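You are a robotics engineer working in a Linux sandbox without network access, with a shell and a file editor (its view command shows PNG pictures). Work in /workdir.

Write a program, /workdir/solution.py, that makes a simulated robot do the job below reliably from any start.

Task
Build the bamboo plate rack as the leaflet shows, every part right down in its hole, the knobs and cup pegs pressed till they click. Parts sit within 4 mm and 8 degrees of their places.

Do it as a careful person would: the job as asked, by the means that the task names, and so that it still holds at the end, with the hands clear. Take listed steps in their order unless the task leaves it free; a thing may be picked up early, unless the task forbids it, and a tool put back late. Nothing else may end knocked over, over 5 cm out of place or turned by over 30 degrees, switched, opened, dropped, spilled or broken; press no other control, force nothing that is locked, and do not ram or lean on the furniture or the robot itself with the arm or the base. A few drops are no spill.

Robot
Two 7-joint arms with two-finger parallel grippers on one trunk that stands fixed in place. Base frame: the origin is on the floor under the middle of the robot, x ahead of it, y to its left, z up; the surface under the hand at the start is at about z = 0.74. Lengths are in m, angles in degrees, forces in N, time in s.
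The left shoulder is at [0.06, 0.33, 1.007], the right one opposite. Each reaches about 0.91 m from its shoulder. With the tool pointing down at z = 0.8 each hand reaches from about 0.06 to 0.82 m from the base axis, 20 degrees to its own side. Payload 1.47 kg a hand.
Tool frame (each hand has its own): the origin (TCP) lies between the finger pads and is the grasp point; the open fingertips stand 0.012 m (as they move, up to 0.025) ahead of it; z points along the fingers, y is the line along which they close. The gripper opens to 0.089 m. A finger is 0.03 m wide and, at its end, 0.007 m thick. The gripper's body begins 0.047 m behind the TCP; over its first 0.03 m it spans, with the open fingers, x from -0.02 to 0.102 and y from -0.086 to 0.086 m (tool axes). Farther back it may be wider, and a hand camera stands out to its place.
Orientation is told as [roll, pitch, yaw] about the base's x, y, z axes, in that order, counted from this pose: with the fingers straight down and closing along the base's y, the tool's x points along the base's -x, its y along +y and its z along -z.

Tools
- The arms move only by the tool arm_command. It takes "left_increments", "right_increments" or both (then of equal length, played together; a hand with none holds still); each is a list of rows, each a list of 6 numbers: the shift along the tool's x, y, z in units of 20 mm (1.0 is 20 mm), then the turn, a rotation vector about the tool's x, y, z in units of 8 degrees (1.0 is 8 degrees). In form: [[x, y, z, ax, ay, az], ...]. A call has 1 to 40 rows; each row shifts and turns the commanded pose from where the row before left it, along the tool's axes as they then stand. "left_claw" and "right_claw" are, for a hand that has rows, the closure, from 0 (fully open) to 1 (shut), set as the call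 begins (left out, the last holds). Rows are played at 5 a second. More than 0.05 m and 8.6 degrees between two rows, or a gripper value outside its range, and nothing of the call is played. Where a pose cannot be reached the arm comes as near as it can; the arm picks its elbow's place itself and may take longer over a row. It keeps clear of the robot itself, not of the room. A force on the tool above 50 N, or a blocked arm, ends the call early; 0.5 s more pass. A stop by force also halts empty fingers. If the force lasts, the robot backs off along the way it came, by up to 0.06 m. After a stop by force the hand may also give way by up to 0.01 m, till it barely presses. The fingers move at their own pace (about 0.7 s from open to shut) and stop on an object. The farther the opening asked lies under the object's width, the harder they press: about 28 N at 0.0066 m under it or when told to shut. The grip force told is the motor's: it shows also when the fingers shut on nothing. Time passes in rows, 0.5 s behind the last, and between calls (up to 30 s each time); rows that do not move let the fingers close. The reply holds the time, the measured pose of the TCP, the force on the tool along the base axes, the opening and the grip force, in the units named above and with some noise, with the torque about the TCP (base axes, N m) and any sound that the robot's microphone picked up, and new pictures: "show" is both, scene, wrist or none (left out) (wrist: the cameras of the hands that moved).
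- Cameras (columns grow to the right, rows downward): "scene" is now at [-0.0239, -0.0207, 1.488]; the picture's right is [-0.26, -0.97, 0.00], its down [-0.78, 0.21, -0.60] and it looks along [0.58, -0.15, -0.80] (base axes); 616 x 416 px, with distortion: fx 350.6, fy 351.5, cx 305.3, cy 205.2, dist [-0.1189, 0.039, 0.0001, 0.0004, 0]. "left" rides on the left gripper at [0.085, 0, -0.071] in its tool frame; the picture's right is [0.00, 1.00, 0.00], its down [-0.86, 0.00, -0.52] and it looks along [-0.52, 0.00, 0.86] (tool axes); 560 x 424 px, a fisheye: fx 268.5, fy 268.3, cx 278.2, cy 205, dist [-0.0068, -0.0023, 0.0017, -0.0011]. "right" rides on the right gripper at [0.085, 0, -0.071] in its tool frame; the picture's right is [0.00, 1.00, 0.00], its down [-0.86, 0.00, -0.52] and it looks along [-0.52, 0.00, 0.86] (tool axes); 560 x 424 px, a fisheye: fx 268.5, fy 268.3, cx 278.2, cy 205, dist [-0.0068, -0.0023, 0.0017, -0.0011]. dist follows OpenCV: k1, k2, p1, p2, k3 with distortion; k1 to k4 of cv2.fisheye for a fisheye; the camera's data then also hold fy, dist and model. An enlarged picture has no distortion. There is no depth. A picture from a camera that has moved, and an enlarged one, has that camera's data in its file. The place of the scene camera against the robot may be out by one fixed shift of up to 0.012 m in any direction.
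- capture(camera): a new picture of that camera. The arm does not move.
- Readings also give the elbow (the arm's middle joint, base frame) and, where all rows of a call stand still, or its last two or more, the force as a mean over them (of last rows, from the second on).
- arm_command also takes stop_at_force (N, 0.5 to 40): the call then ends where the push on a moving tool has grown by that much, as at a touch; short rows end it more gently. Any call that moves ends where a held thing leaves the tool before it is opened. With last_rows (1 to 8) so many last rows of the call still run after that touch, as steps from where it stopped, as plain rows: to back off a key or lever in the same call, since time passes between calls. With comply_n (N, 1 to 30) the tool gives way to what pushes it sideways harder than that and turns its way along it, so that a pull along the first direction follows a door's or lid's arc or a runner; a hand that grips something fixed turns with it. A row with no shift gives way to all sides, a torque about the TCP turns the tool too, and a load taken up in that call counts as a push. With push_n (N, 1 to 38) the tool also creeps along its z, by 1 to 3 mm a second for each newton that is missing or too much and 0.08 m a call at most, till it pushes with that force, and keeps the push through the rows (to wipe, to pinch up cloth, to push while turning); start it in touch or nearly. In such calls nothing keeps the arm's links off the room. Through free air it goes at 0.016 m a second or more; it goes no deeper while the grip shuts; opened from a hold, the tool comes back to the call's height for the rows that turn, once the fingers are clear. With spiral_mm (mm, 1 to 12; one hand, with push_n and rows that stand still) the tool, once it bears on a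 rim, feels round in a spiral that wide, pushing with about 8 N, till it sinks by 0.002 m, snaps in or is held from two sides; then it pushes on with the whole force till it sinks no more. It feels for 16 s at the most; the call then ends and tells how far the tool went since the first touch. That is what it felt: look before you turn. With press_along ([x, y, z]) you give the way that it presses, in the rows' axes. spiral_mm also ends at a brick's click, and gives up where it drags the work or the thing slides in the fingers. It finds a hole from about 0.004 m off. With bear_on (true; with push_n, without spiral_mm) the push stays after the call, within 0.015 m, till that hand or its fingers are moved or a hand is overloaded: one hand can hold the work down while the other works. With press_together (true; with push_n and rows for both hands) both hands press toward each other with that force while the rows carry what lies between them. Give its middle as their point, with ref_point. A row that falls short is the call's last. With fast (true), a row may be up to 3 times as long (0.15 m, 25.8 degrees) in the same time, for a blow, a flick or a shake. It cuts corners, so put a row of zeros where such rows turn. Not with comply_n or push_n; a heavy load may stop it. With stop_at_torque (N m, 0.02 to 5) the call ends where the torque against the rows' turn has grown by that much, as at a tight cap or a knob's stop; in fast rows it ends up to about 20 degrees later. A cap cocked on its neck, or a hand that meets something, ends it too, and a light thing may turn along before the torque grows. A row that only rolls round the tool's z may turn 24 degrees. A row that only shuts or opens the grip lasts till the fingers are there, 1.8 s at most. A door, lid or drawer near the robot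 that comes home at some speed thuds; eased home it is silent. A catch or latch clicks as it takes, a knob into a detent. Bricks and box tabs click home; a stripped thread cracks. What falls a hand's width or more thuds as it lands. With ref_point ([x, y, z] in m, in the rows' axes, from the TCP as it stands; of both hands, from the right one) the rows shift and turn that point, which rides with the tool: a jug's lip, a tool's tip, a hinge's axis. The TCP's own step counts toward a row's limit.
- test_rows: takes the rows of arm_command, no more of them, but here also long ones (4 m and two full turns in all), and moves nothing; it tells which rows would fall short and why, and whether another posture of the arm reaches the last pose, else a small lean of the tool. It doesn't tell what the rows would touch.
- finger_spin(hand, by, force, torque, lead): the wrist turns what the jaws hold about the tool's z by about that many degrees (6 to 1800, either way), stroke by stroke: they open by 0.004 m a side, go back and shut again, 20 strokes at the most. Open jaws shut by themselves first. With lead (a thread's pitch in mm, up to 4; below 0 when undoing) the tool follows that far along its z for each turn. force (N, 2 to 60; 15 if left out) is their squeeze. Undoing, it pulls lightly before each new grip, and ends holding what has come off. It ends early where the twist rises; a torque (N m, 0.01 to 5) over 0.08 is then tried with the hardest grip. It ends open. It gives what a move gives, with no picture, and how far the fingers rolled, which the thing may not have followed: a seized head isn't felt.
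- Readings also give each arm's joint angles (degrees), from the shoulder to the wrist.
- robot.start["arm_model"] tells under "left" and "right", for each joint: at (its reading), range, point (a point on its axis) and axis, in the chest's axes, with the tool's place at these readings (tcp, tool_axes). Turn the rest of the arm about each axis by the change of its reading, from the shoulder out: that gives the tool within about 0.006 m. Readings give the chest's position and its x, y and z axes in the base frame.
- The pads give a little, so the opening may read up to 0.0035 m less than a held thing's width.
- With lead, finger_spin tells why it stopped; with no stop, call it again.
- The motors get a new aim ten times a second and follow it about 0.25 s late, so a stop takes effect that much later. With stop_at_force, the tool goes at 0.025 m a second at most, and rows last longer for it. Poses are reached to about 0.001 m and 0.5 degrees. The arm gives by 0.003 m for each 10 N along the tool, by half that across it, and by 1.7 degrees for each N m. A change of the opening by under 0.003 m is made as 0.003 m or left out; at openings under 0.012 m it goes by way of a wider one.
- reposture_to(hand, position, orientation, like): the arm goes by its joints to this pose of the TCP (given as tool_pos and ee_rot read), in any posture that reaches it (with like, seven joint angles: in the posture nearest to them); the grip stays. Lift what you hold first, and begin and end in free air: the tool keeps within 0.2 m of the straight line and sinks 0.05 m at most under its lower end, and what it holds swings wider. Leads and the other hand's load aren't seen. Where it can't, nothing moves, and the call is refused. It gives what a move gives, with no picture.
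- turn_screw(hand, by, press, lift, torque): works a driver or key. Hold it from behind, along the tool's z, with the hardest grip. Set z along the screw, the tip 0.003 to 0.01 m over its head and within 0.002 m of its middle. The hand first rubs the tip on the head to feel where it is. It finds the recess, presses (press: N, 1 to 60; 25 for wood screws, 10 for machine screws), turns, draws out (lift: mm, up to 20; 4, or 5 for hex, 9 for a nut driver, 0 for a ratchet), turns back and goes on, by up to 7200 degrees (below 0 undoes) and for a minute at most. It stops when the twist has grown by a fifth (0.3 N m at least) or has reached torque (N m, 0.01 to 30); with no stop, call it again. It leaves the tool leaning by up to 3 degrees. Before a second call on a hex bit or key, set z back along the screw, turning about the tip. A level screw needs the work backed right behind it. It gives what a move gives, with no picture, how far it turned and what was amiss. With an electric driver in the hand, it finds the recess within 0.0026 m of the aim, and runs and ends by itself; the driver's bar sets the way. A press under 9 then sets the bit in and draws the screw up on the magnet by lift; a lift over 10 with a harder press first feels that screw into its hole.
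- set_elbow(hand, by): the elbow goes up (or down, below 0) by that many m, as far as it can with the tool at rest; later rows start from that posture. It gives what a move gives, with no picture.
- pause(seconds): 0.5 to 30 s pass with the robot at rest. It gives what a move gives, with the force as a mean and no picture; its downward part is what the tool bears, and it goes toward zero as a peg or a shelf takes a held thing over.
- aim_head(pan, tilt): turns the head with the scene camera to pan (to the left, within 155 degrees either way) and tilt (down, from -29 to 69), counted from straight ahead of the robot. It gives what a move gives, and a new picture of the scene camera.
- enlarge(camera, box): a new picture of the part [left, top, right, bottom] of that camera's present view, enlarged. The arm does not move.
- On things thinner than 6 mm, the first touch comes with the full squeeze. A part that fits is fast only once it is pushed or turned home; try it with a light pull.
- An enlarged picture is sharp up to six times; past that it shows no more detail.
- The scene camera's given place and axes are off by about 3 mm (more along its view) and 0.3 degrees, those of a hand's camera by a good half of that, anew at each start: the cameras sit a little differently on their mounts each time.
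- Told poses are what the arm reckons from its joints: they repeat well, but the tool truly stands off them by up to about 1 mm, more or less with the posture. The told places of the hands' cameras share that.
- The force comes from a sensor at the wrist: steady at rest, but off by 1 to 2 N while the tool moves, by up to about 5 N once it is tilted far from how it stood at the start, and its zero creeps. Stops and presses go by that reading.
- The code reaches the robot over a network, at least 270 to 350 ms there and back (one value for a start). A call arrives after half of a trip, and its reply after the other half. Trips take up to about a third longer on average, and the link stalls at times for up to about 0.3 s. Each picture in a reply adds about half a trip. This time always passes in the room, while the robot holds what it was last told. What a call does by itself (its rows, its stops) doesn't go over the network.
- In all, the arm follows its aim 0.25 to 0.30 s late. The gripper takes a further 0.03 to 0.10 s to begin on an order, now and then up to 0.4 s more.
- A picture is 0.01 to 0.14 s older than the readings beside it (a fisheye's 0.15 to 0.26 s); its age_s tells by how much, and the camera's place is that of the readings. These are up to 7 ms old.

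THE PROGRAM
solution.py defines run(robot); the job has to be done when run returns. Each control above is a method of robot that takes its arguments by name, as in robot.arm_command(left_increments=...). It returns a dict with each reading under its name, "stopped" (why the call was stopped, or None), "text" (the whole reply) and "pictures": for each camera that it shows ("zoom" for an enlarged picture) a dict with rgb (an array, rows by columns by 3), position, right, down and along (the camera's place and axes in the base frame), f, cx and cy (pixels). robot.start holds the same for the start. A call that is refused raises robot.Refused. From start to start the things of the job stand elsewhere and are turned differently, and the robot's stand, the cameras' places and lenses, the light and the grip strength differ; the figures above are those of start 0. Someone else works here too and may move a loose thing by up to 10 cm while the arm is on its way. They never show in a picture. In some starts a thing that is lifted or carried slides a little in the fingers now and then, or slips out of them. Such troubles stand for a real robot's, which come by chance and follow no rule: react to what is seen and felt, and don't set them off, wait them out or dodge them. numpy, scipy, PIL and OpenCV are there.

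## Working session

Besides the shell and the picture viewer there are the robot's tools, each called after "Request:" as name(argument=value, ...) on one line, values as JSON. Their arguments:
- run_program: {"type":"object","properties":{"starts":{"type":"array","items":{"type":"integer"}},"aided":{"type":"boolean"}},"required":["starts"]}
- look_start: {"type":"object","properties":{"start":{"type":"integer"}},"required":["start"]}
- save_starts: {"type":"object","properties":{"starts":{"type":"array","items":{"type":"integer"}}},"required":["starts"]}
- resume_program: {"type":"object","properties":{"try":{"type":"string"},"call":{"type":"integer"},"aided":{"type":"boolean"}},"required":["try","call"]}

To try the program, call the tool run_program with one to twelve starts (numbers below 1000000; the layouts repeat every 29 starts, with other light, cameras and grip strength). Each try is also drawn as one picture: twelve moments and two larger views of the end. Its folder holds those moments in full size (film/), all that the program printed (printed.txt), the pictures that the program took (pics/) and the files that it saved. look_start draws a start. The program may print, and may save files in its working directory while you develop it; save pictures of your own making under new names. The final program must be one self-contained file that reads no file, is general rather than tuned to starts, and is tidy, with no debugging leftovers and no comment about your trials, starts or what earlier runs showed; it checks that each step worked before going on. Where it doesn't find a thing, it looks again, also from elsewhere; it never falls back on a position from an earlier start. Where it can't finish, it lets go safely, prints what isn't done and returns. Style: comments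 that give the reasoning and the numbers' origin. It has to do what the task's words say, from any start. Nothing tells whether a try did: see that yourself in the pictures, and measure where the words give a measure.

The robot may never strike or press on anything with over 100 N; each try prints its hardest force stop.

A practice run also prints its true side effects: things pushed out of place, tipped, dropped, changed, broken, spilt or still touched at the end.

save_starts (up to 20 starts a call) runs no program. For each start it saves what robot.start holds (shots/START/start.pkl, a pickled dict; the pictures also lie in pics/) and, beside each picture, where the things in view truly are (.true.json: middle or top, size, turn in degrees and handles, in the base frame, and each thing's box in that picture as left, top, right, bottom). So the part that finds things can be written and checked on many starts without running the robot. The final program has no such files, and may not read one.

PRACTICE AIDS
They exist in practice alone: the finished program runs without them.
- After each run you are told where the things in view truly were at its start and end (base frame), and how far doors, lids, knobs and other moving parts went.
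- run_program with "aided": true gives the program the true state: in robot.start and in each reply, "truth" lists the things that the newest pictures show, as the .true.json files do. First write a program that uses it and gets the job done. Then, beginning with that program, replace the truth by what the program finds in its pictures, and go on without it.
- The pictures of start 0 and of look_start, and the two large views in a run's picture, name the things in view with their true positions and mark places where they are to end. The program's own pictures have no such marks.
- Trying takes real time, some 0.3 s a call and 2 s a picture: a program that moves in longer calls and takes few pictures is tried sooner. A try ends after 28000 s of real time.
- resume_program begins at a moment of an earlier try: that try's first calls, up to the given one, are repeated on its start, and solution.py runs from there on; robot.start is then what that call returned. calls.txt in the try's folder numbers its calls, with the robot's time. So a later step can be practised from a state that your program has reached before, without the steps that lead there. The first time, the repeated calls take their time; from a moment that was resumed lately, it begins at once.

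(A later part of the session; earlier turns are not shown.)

Request:
run_program(starts=[1,2,7,8,9,15,16,17], aided=true)

```text
start 1: the program ran to its end; ended at 1717 s after 738 calls; force stops 3, the hardest at 61 N; side effects: pr knob0 on the floor; picture: runs/030_start1/film.png
truly, at the start (base frame, m): plate rack frame middle [0.474, -0.018, 0.758], turned -87.0 degrees; plate hoop middle [0.405, 0.231, 0.791], turned 12.0 degrees; plate hoop middle [0.445, 0.239, 0.791], turned 12.0 degrees; plate hoop middle [0.484, 0.247, 0.791], turned 12.0 degrees; plate hoop middle [0.523, 0.256, 0.791], turned 12.0 degrees; plate hoop middle [0.562, 0.264, 0.791], turned 12.0 degrees; plate hoop middle [0.601, 0.272, 0.791], turned 12.0 degrees; plate hoop middle [0.64, 0.28, 0.791], turned 12.0 degrees; cup rail middle [0.286, 0.009, 0.748], turned -89.0 degrees; rack post middle [0.559, -0.246, 0.813], turned -84.0 degrees; rack post middle [0.565, -0.306, 0.813], turned -84.0 degrees; spoon pot middle [0.358, -0.419, 0.782], turned 60.0 degrees; post knob middle [0.305, -0.219, 0.751], turned 109.0 degrees; post knob middle [0.3, -0.315, 0.751], turned -170.0 degrees; cup peg middle [0.499, -0.253, 0.787], turned -84.0 degrees; cup peg middle [0.505, -0.312, 0.787], turned -84.0 degrees
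truly, at the end (base frame, m): plate rack frame middle [0.473, -0.018, 0.758], turned -87.0 degrees; plate hoop middle [0.447, -0.089, 0.807], turned 93.0 degrees; plate hoop middle [0.445, -0.053, 0.807], turned -87.0 degrees; plate hoop middle [0.442, -0.017, 0.807], turned -87.0 degrees; plate hoop middle [0.441, 0.019, 0.807], turned -87.0 degrees; plate hoop middle [0.439, 0.055, 0.807], turned -87.0 degrees; plate hoop middle [0.446, 0.13, 0.78], turned -65.0 degrees; plate hoop middle [0.435, 0.126, 0.807], turned -87.0 degrees; cup rail middle [0.557, -0.021, 0.884], turned -88.0 degrees; rack post middle [0.557, -0.167, 0.826], turned -76.0 degrees; rack post middle [0.543, 0.132, 0.842], turned -57.0 degrees; spoon pot middle [0.417, -0.216, 0.765], turned -83.0 degrees; post knob middle [0.556, 0.129, 0.911], turned 72.0 degrees; cup peg middle [0.564, -0.053, 0.917], turned 28.0 degrees; cup peg middle [0.56, 0.071, 0.923], turned 49.0 degrees; cup peg middle [0.565, -0.115, 0.914], turned -161.0 degrees
  lost: the fallen knob can't be found
  stands 0.19
  lost: the hoop isn't right down
  lost: no hand reaches the fallen pot
The rack is built.
fknob90 f? fknob89 fknob91 f? LOST3 slidknob[0,0,3] f peg88 f peg0 OK6 fhoop90 fhoop90 OK10 sphoop4/19s againhoop slidhoop[3,0,-4] fhoop81 fhoop90 slidhoop[0,-2,9] pushhoop LOST14 sphoop2/19s againhoop slidhoop[-1,-3,-2] sphoop16/5s fpot89 fpot89 fpot90 fpot86 LOST16 t=1717

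start 2: the program ran to its end; ended at 1060 s after 501 calls; force stops 0; side effects: none; picture: runs/030_start2/film.png
truly, at the start (base frame, m): plate rack frame middle [0.546, -0.121, 0.758], turned -90.0 degrees; plate hoop middle [0.352, 0.189, 0.791], turned -5.0 degrees; plate hoop middle [0.392, 0.186, 0.791], turned -5.0 degrees; plate hoop middle [0.432, 0.182, 0.791], turned -5.0 degrees; plate hoop middle [0.472, 0.179, 0.791], turned -5.0 degrees; plate hoop middle [0.512, 0.175, 0.791], turned -5.0 degrees; plate hoop middle [0.552, 0.172, 0.791], turned -5.0 degrees; plate hoop middle [0.592, 0.168, 0.791], turned -5.0 degrees; cup rail middle [0.378, -0.116, 0.748], turned 73.0 degrees; rack post middle [0.604, -0.375, 0.813], turned -96.0 degrees; rack post middle [0.598, -0.435, 0.813], turned -96.0 degrees; spoon pot middle [0.462, -0.523, 0.782], turned -54.0 degrees; post knob middle [0.33, -0.33, 0.751], turned 85.0 degrees; post knob middle [0.399, -0.435, 0.751], turned 102.0 degrees; cup peg middle [0.544, -0.369, 0.787], turned -96.0 degrees; cup peg middle [0.538, -0.429, 0.787], turned -96.0 degrees
truly, at the end (base frame, m): plate rack frame middle [0.548, -0.121, 0.758], turned -89.0 degrees; plate hoop middle [0.352, 0.189, 0.791], turned -5.0 degrees; plate hoop middle [0.392, 0.186, 0.791], turned -5.0 degrees; plate hoop middle [0.432, 0.182, 0.791], turned -5.0 degrees; plate hoop middle [0.472, 0.179, 0.791], turned -5.0 degrees; plate hoop middle [0.512, 0.175, 0.791], turned -5.0 degrees; plate hoop middle [0.552, 0.172, 0.791], turned -5.0 degrees; plate hoop middle [0.592, 0.168, 0.791], turned -5.0 degrees; cup rail middle [0.647, -0.12, 0.867], turned -82.0 degrees; rack post middle [0.621, 0.029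, 0.826], turned -32.0 degrees; rack post middle [0.66, -0.264, 0.808], turned -3.0 degrees; spoon pot middle [0.462, -0.523, 0.782], turned -54.0 degrees; post knob middle [0.672, -0.268, 0.876], turned -122.0 degrees; post knob middle [0.627, 0.028, 0.897], turned -175.0 degrees; cup peg middle [0.545, -0.369, 0.787], turned -99.0 degrees; cup peg middle [0.388, 0.001, 0.778], turned 107.0 degrees
  found frame [ 2. -0.]
  found frame [0. 0.]
  found frame [0. 0.]
  lost: the rack isn't where it was
  found frame [0. 0.]
  found frame [0. 0.]
  found frame [0. 0.]
  found frame [0. 0.]
Stopped: the rack isn't where it was.
Not fitted: cup peg, hoop, hoop, hoop, hoop, hoop, hoop, hoop, pot
fpost0 OK1 frail90 frail0 OK2 fknob0 OK4 f peg90 f peg88 f peg0 again peg again peg again peg LOST7 again peg again peg again peg again peg t=1060

start 7: the program ran to its end; ended at 250 s after 113 calls; force stops 0; side effects: none; picture: runs/030_start7/film.png
truly, at the start (base frame, m): plate rack frame middle [0.594, 0.024, 0.758], turned -93.0 degrees; plate hoop middle [0.389, 0.328, 0.791], turned -2.0 degrees; plate hoop middle [0.429, 0.327, 0.791], turned -2.0 degrees; plate hoop middle [0.469, 0.326, 0.791], turned -2.0 degrees; plate hoop middle [0.509, 0.325, 0.791], turned -2.0 degrees; plate hoop middle [0.549, 0.324, 0.791], turned -2.0 degrees; plate hoop middle [0.589, 0.323, 0.791], turned -2.0 degrees; plate hoop middle [0.629, 0.322, 0.791], turned -2.0 degrees; cup rail middle [0.44, 0.041, 0.748], turned -94.0 degrees; rack post middle [0.662, -0.231, 0.813], turned -99.0 degrees; rack post middle [0.652, -0.29, 0.813], turned -99.0 degrees; spoon pot middle [0.439, -0.423, 0.782], turned 95.0 degrees; post knob middle [0.435, -0.194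, 0.751], turned 77.0 degrees; post knob middle [0.425, -0.355, 0.751], turned -36.0 degrees; cup peg middle [0.603, -0.221, 0.787], turned -99.0 degrees; cup peg middle [0.593, -0.28, 0.787], turned -99.0 degrees
truly, at the end (base frame, m): plate rack frame middle [0.594, 0.024, 0.758], turned -93.0 degrees; plate hoop middle [0.389, 0.328, 0.791], turned -2.0 degrees; plate hoop middle [0.429, 0.327, 0.791], turned -2.0 degrees; plate hoop middle [0.469, 0.326, 0.791], turned -2.0 degrees; plate hoop middle [0.509, 0.325, 0.791], turned -2.0 degrees; plate hoop middle [0.549, 0.324, 0.791], turned -2.0 degrees; plate hoop middle [0.589, 0.323, 0.791], turned -2.0 degrees; plate hoop middle [0.629, 0.322, 0.791], turned -2.0 degrees; cup rail middle [0.44, 0.041, 0.748], turned -94.0 degrees; rack post middle [0.714, -0.173, 0.749], turned 178.0 degrees; rack post middle [0.674, 0.169, 0.825], turned -78.0 degrees; spoon pot middle [0.439, -0.423, 0.782], turned 95.0 degrees; post knob middle [0.435, -0.194, 0.751], turned 77.0 degrees; post knob middle [0.425, -0.355, 0.751], turned -36.0 degrees; cup peg middle [0.603, -0.221, 0.787], turned -99.0 degrees; cup peg middle [0.593, -0.28, 0.787], turned -99.0 degrees
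Stopped: no hand reaches the fallen post.
Not fitted: post, cup rail, knob, knob, cup peg, cup peg, cup peg, cup peg, hoop, hoop, hoop, hoop, hoop, hoop, hoop, pot
fpost89 fpost89 fpost90 fpost90 t=249

start 8: the program ran to its end; ended at 210 s after 117 calls; force stops 0; side effects: none; picture: runs/030_start8/film.png
truly, at the start (base frame, m): plate rack frame middle [0.502, -0.004, 0.758], turned -86.0 degrees; plate hoop middle [0.478, 0.251, 0.791], turned -1.0 degrees; plate hoop middle [0.518, 0.25, 0.791], turned -1.0 degrees; plate hoop middle [0.558, 0.249, 0.791], turned -1.0 degrees; plate hoop middle [0.598, 0.248, 0.791], turned -1.0 degrees; plate hoop middle [0.638, 0.247, 0.791], turned -1.0 degrees; plate hoop middle [0.678, 0.246, 0.791], turned -1.0 degrees; plate hoop middle [0.718, 0.245, 0.791], turned -1.0 degrees; cup rail middle [0.361, -0.043, 0.748], turned -88.0 degrees; rack post middle [0.573, -0.289, 0.813], turned -85.0 degrees; rack post middle [0.578, -0.349, 0.813], turned -85.0 degrees; spoon pot middle [0.49, -0.477, 0.782], turned 9.0 degrees; post knob middle [0.356, -0.291, 0.751], turned 178.0 degrees; post knob middle [0.382, -0.377, 0.751], turned -70.0 degrees; cup peg middle [0.513, -0.295, 0.787], turned -85.0 degrees; cup peg middle [0.518, -0.354, 0.787], turned -85.0 degrees
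truly, at the end (base frame, m): plate rack frame middle [0.502, -0.004, 0.758], turned -86.0 degrees; plate hoop middle [0.478, 0.251, 0.791], turned -1.0 degrees; plate hoop middle [0.518, 0.25, 0.791], turned -1.0 degrees; plate hoop middle [0.558, 0.249, 0.791], turned -1.0 degrees; plate hoop middle [0.598, 0.248, 0.791], turned -1.0 degrees; plate hoop middle [0.638, 0.247, 0.791], turned -1.0 degrees; plate hoop middle [0.678, 0.246, 0.791], turned -1.0 degrees; plate hoop middle [0.718, 0.245, 0.791], turned -1.0 degrees; cup rail middle [0.387, 0.034, 0.748], turned -87.0 degrees; rack post middle [0.564, 0.15, 0.825], turned 33.0 degrees; rack post middle [0.584, -0.149, 0.825], turned 3.0 degrees; spoon pot middle [0.49, -0.477, 0.782], turned 9.0 degrees; post knob middle [0.356, -0.291, 0.751], turned 178.0 degrees; post knob middle [0.382, -0.377, 0.751], turned -70.0 degrees; cup peg middle [0.513, -0.295, 0.787], turned -85.0 degrees; cup peg middle [0.518, -0.354, 0.787], turned -85.0 degrees
  found cup rail [24. 78.]
  found cup rail [0. 0.]
  found cup rail [0. 0.]
  found cup rail [0. 0.]
Stopped: no hand reaches both a cup rail and its seat.
Not fitted: cup rail, knob, knob, cup peg, cup peg, cup peg, cup peg, hoop, hoop, hoop, hoop, hoop, hoop, hoop, pot
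 t=210

start 9: the program ran to its end; ended at 1321 s after 602 calls; force stops 1, the hardest at 50 N; side effects: none; picture: runs/030_start9/film.png
truly, at the start (base frame, m): plate rack frame middle [0.449, -0.003, 0.758], turned -86.0 degrees; plate hoop middle [0.34, 0.284, 0.791], turned 5.0 degrees; plate hoop middle [0.38, 0.287, 0.791], turned 5.0 degrees; plate hoop middle [0.419, 0.291, 0.791], turned 5.0 degrees; plate hoop middle [0.459, 0.294, 0.791], turned 5.0 degrees; plate hoop middle [0.499, 0.298, 0.791], turned 5.0 degrees; plate hoop middle [0.539, 0.301, 0.791], turned 5.0 degrees; plate hoop middle [0.579, 0.304, 0.791], turned 5.0 degrees; cup rail middle [0.275, -0.012, 0.748], turned -105.0 degrees; rack post middle [0.471, -0.242, 0.813], turned -94.0 degrees; rack post middle [0.467, -0.302, 0.813], turned -94.0 degrees; spoon pot middle [0.346, -0.481, 0.782], turned 153.0 degrees; post knob middle [0.283, -0.237, 0.751], turned -5.0 degrees; post knob middle [0.372, -0.382, 0.751], turned -161.0 degrees; cup peg middle [0.411, -0.238, 0.787], turned -94.0 degrees; cup peg middle [0.407, -0.298, 0.787], turned -94.0 degrees
truly, at the end (base frame, m): plate rack frame middle [0.449, -0.003, 0.758], turned -86.0 degrees; plate hoop middle [0.424, -0.077, 0.807], turned 94.0 degrees; plate hoop middle [0.313, -0.054, 0.744], turned -122.0 degrees; plate hoop middle [0.419, -0.003, 0.807], turned 94.0 degrees; plate hoop middle [0.417, 0.033, 0.807], turned -86.0 degrees; plate hoop middle [0.415, 0.067, 0.807], turned -86.0 degrees; plate hoop middle [0.412, 0.104, 0.807], turned -86.0 degrees; plate hoop middle [0.41, 0.141, 0.807], turned -86.0 degrees; cup rail middle [0.521, 0.001, 0.876], turned -86.0 degrees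; rack post middle [0.53, -0.149, 0.825], turned -148.0 degrees; rack post middle [0.511, 0.151, 0.825], turned -58.0 degrees; spoon pot middle [0.427, -0.133, 0.802], turned -81.0 degrees; post knob middle [0.511, 0.151, 0.895], turned 88.0 degrees; post knob middle [0.551, -0.226, 0.751], turned 96.0 degrees; cup peg middle [0.519, 0.032, 0.911], turned -89.0 degrees; cup peg middle [0.523, -0.03, 0.911], turned 141.0 degrees
  lost: no hand reaches both a knob and its seat
  lost: the left hand has no clear way
The rack is built.
fknob2 fknob2 fknob2 fknob1 LOST3 f peg0 OK6 fhoop68 againhoop againhoop againhoop LOST10 slidhoop[-1,0,-4] fhoop74 fhoop91 fhoop90 OK14 fpot0 OK16 t=1321

start 15: the program ran to its end; ended at 409 s after 177 calls; force stops 0; side effects: none; picture: runs/030_start15/film.png
truly, at the start (base frame, m): plate rack frame middle [0.51, 0.028, 0.758], turned -96.0 degrees; plate hoop middle [0.439, 0.313, 0.791], turned 2.0 degrees; plate hoop middle [0.479, 0.315, 0.791], turned 2.0 degrees; plate hoop middle [0.519, 0.316, 0.791], turned 2.0 degrees; plate hoop middle [0.559, 0.317, 0.791], turned 2.0 degrees; plate hoop middle [0.599, 0.318, 0.791], turned 2.0 degrees; plate hoop middle [0.639, 0.319, 0.791], turned 2.0 degrees; plate hoop middle [0.679, 0.32, 0.791], turned 2.0 degrees; cup rail middle [0.346, 0.03, 0.748], turned -92.0 degrees; rack post middle [0.56, -0.21, 0.813], turned -83.0 degrees; rack post middle [0.567, -0.27, 0.813], turned -83.0 degrees; spoon pot middle [0.403, -0.379, 0.782], turned -15.0 degrees; post knob middle [0.375, -0.222, 0.751], turned -83.0 degrees; post knob middle [0.375, -0.287, 0.751], turned 145.0 degrees; cup peg middle [0.5, -0.217, 0.787], turned -83.0 degrees; cup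 peg middle [0.507, -0.276, 0.787], turned -83.0 degrees
truly, at the end (base frame, m): plate rack frame middle [0.51, 0.028, 0.758], turned -96.0 degrees; plate hoop middle [0.439, 0.313, 0.791], turned 2.0 degrees; plate hoop middle [0.479, 0.315, 0.791], turned 2.0 degrees; plate hoop middle [0.519, 0.316, 0.791], turned 2.0 degrees; plate hoop middle [0.559, 0.317, 0.791], turned 2.0 degrees; plate hoop middle [0.599, 0.318, 0.791], turned 2.0 degrees; plate hoop middle [0.639, 0.319, 0.791], turned 2.0 degrees; plate hoop middle [0.679, 0.32, 0.791], turned 2.0 degrees; cup rail middle [0.346, 0.03, 0.748], turned -92.0 degrees; rack post middle [0.4, 0.138, 0.749], turned 174.0 degrees; rack post middle [0.598, 0.168, 0.825], turned -68.0 degrees; spoon pot middle [0.403, -0.379, 0.782], turned -15.0 degrees; post knob middle [0.375, -0.222, 0.751], turned -83.0 degrees; post knob middle [0.375, -0.287, 0.751], turned 145.0 degrees; cup peg middle [0.5, -0.217, 0.787], turned -83.0 degrees; cup peg middle [0.507, -0.277, 0.787], turned -83.0 degrees
Stopped: the left arm can't reach its goal.
Not fitted: post, cup rail, knob, knob, cup peg, cup peg, cup peg, cup peg, hoop, hoop, hoop, hoop, hoop, hoop, hoop, pot
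fpost90 fpost90 t=409

start 16: the program ran to its end; ended at 1620 s after 733 calls; force stops 0; side effects: pr hoop6 is still touched; picture: runs/030_start16/film.png
truly, at the start (base frame, m): plate rack frame middle [0.483, -0.003, 0.758], turned -77.0 degrees; plate hoop middle [0.311, 0.257, 0.791], turned 2.0 degrees; plate hoop middle [0.351, 0.259, 0.791], turned 2.0 degrees; plate hoop middle [0.391, 0.26, 0.791], turned 2.0 degrees; plate hoop middle [0.431, 0.261, 0.791], turned 2.0 degrees; plate hoop middle [0.471, 0.262, 0.791], turned 2.0 degrees; plate hoop middle [0.511, 0.263, 0.791], turned 2.0 degrees; plate hoop middle [0.551, 0.265, 0.791], turned 2.0 degrees; cup rail middle [0.31, 0.008, 0.748], turned -93.0 degrees; rack post middle [0.562, -0.248, 0.813], turned -86.0 degrees; rack post middle [0.566, -0.308, 0.813], turned -86.0 degrees; spoon pot middle [0.306, -0.355, 0.782], turned 64.0 degrees; post knob middle [0.296, -0.204, 0.751], turned -92.0 degrees; post knob middle [0.473, -0.393, 0.751], turned 108.0 degrees; cup peg middle [0.502, -0.252, 0.787], turned -86.0 degrees; cup peg middle [0.506, -0.312, 0.787], turned -86.0 degrees
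truly, at the end (base frame, m): plate rack frame middle [0.483, -0.003, 0.758], turned -77.0 degrees; plate hoop middle [0.461, -0.043, 0.807], turned 103.0 degrees; plate hoop middle [0.47, -0.08, 0.807], turned 103.0 degrees; plate hoop middle [0.453, -0.007, 0.807], turned -77.0 degrees; plate hoop middle [0.445, 0.028, 0.807], turned -77.0 degrees; plate hoop middle [0.437, 0.063, 0.807], turned -77.0 degrees; plate hoop middle [0.421, 0.133, 0.807], turned 103.0 degrees; plate hoop middle [0.2, 0.218, 0.756], turned -100.0 degrees; cup rail middle [0.553, 0.012, 0.876], turned -77.0 degrees; rack post middle [0.586, -0.133, 0.825], turned -76.0 degrees; rack post middle [0.52, 0.159, 0.825], turned -121.0 degrees; spoon pot middle [0.364, -0.492, 0.025], turned 113.0 degrees; post knob middle [0.52, 0.159, 0.895], turned 41.0 degrees; post knob middle [0.504, -0.29, 0.771], turned -13.0 degrees; cup peg middle [0.547, 0.043, 0.911], turned -76.0 degrees; cup peg middle [0.533, 0.103, 0.911], turned 75.0 degrees
  lost: no hand reaches both a knob and its seat
  lost: the fingers missed the cup peg
  lost: the right hand fell short of its goal (None)
  stands 0.47
  lost: the fallen pot can't be found
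The rack is built.
fknob1 fknob1 fknob2 fknob2 LOST3 f? f peg88 f peg88 f peg93 f peg90 LOST6 fhoop68 slidhoop[2,5,2] OK10 fhoop8 f? fhoop27 LOST14 pushhoop f? f? f? f? LOST16 t=1620

start 17: the program ran to its end; ended at 1447 s after 644 calls; force stops 0; side effects: none; picture: runs/030_start17/film.png
truly, at the start (base frame, m): plate rack frame middle [0.533, -0.056, 0.758], turned -80.0 degrees; plate hoop middle [0.426, 0.205, 0.791], turned 4.0 degrees; plate hoop middle [0.466, 0.208, 0.791], turned 4.0 degrees; plate hoop middle [0.506, 0.211, 0.791], turned 4.0 degrees; plate hoop middle [0.546, 0.214, 0.791], turned 4.0 degrees; plate hoop middle [0.585, 0.217, 0.791], turned 4.0 degrees; plate hoop middle [0.625, 0.22, 0.791], turned 4.0 degrees; plate hoop middle [0.665, 0.223, 0.791], turned 4.0 degrees; cup rail middle [0.366, -0.045, 0.748], turned -94.0 degrees; rack post middle [0.598, -0.315, 0.813], turned -90.0 degrees; rack post middle [0.599, -0.375, 0.813], turned -90.0 degrees; spoon pot middle [0.353, -0.456, 0.782], turned -93.0 degrees; post knob middle [0.347, -0.32, 0.751], turned 127.0 degrees; post knob middle [0.394, -0.326, 0.751], turned -102.0 degrees; cup peg middle [0.538, -0.316, 0.787], turned -90.0 degrees; cup peg middle [0.539, -0.376, 0.787], turned -90.0 degrees
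truly, at the end (base frame, m): plate rack frame middle [0.533, -0.056, 0.758], turned -80.0 degrees; plate hoop middle [0.517, -0.13, 0.807], turned -80.0 degrees; plate hoop middle [0.51, -0.095, 0.807], turned -80.0 degrees; plate hoop middle [0.504, -0.059, 0.807], turned -79.0 degrees; plate hoop middle [0.497, -0.025, 0.807], turned -79.0 degrees; plate hoop middle [0.491, 0.011, 0.807], turned -79.0 degrees; plate hoop middle [0.484, 0.047, 0.807], turned -80.0 degrees; plate hoop middle [0.478, 0.082, 0.807], turned -80.0 degrees; cup rail middle [0.604, -0.043, 0.876], turned -79.0 degrees; rack post middle [0.577, 0.105, 0.825], turned -35.0 degrees; rack post middle [0.631, -0.19, 0.825], turned 105.0 degrees; spoon pot middle [0.527, -0.188, 0.802], turned 97.0 degrees; post knob middle [0.499, -0.317, 0.772], turned 17.0 degrees; post knob middle [0.577, 0.105, 0.895], turned -3.0 degrees; cup peg middle [0.61, -0.073, 0.911], turned -154.0 degrees; cup peg middle [0.598, -0.012, 0.911], turned 41.0 degrees
  stands 0.53
  lost: no hand reaches the fallen knob
The rack is built.
fpost121 fpost90 fpost0 OK1 frail0 OK2 fknob94 fknob95 fknob97 fknob113 LOST4 f peg103 f peg103 f peg0 OK7 fhoop82 fhoop90 OK12 t=1447
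```

```bash
cd /workdir; ls; wc -l src/*.py; ls runs | tail -30
```

```text
build.py
dev
fits.sh
last.sh
mont.py
pics
runs
shots
solution.py
src
src_old1
src_old2
src_old3
src_old4
start0
tr.sh
v
  265 src/a_geometry.py
  411 src/b_vision.py
  286 src/c_hand.py
  806 src/d_job.py
 1768 total
019_start12
020_start0
020_start14
020_start15
020_start16
020_start17
020_start18
020_start19
020_start3
020_start5
020_start7
020_start8
020_start9
021_start1
021_start2
022_start5
023_start3
024_start3
025_start3
026_start14
027_start14
028_start14
030_start1
030_start15
030_start16
030_start17
030_start2
030_start7
030_start8
030_start9
```

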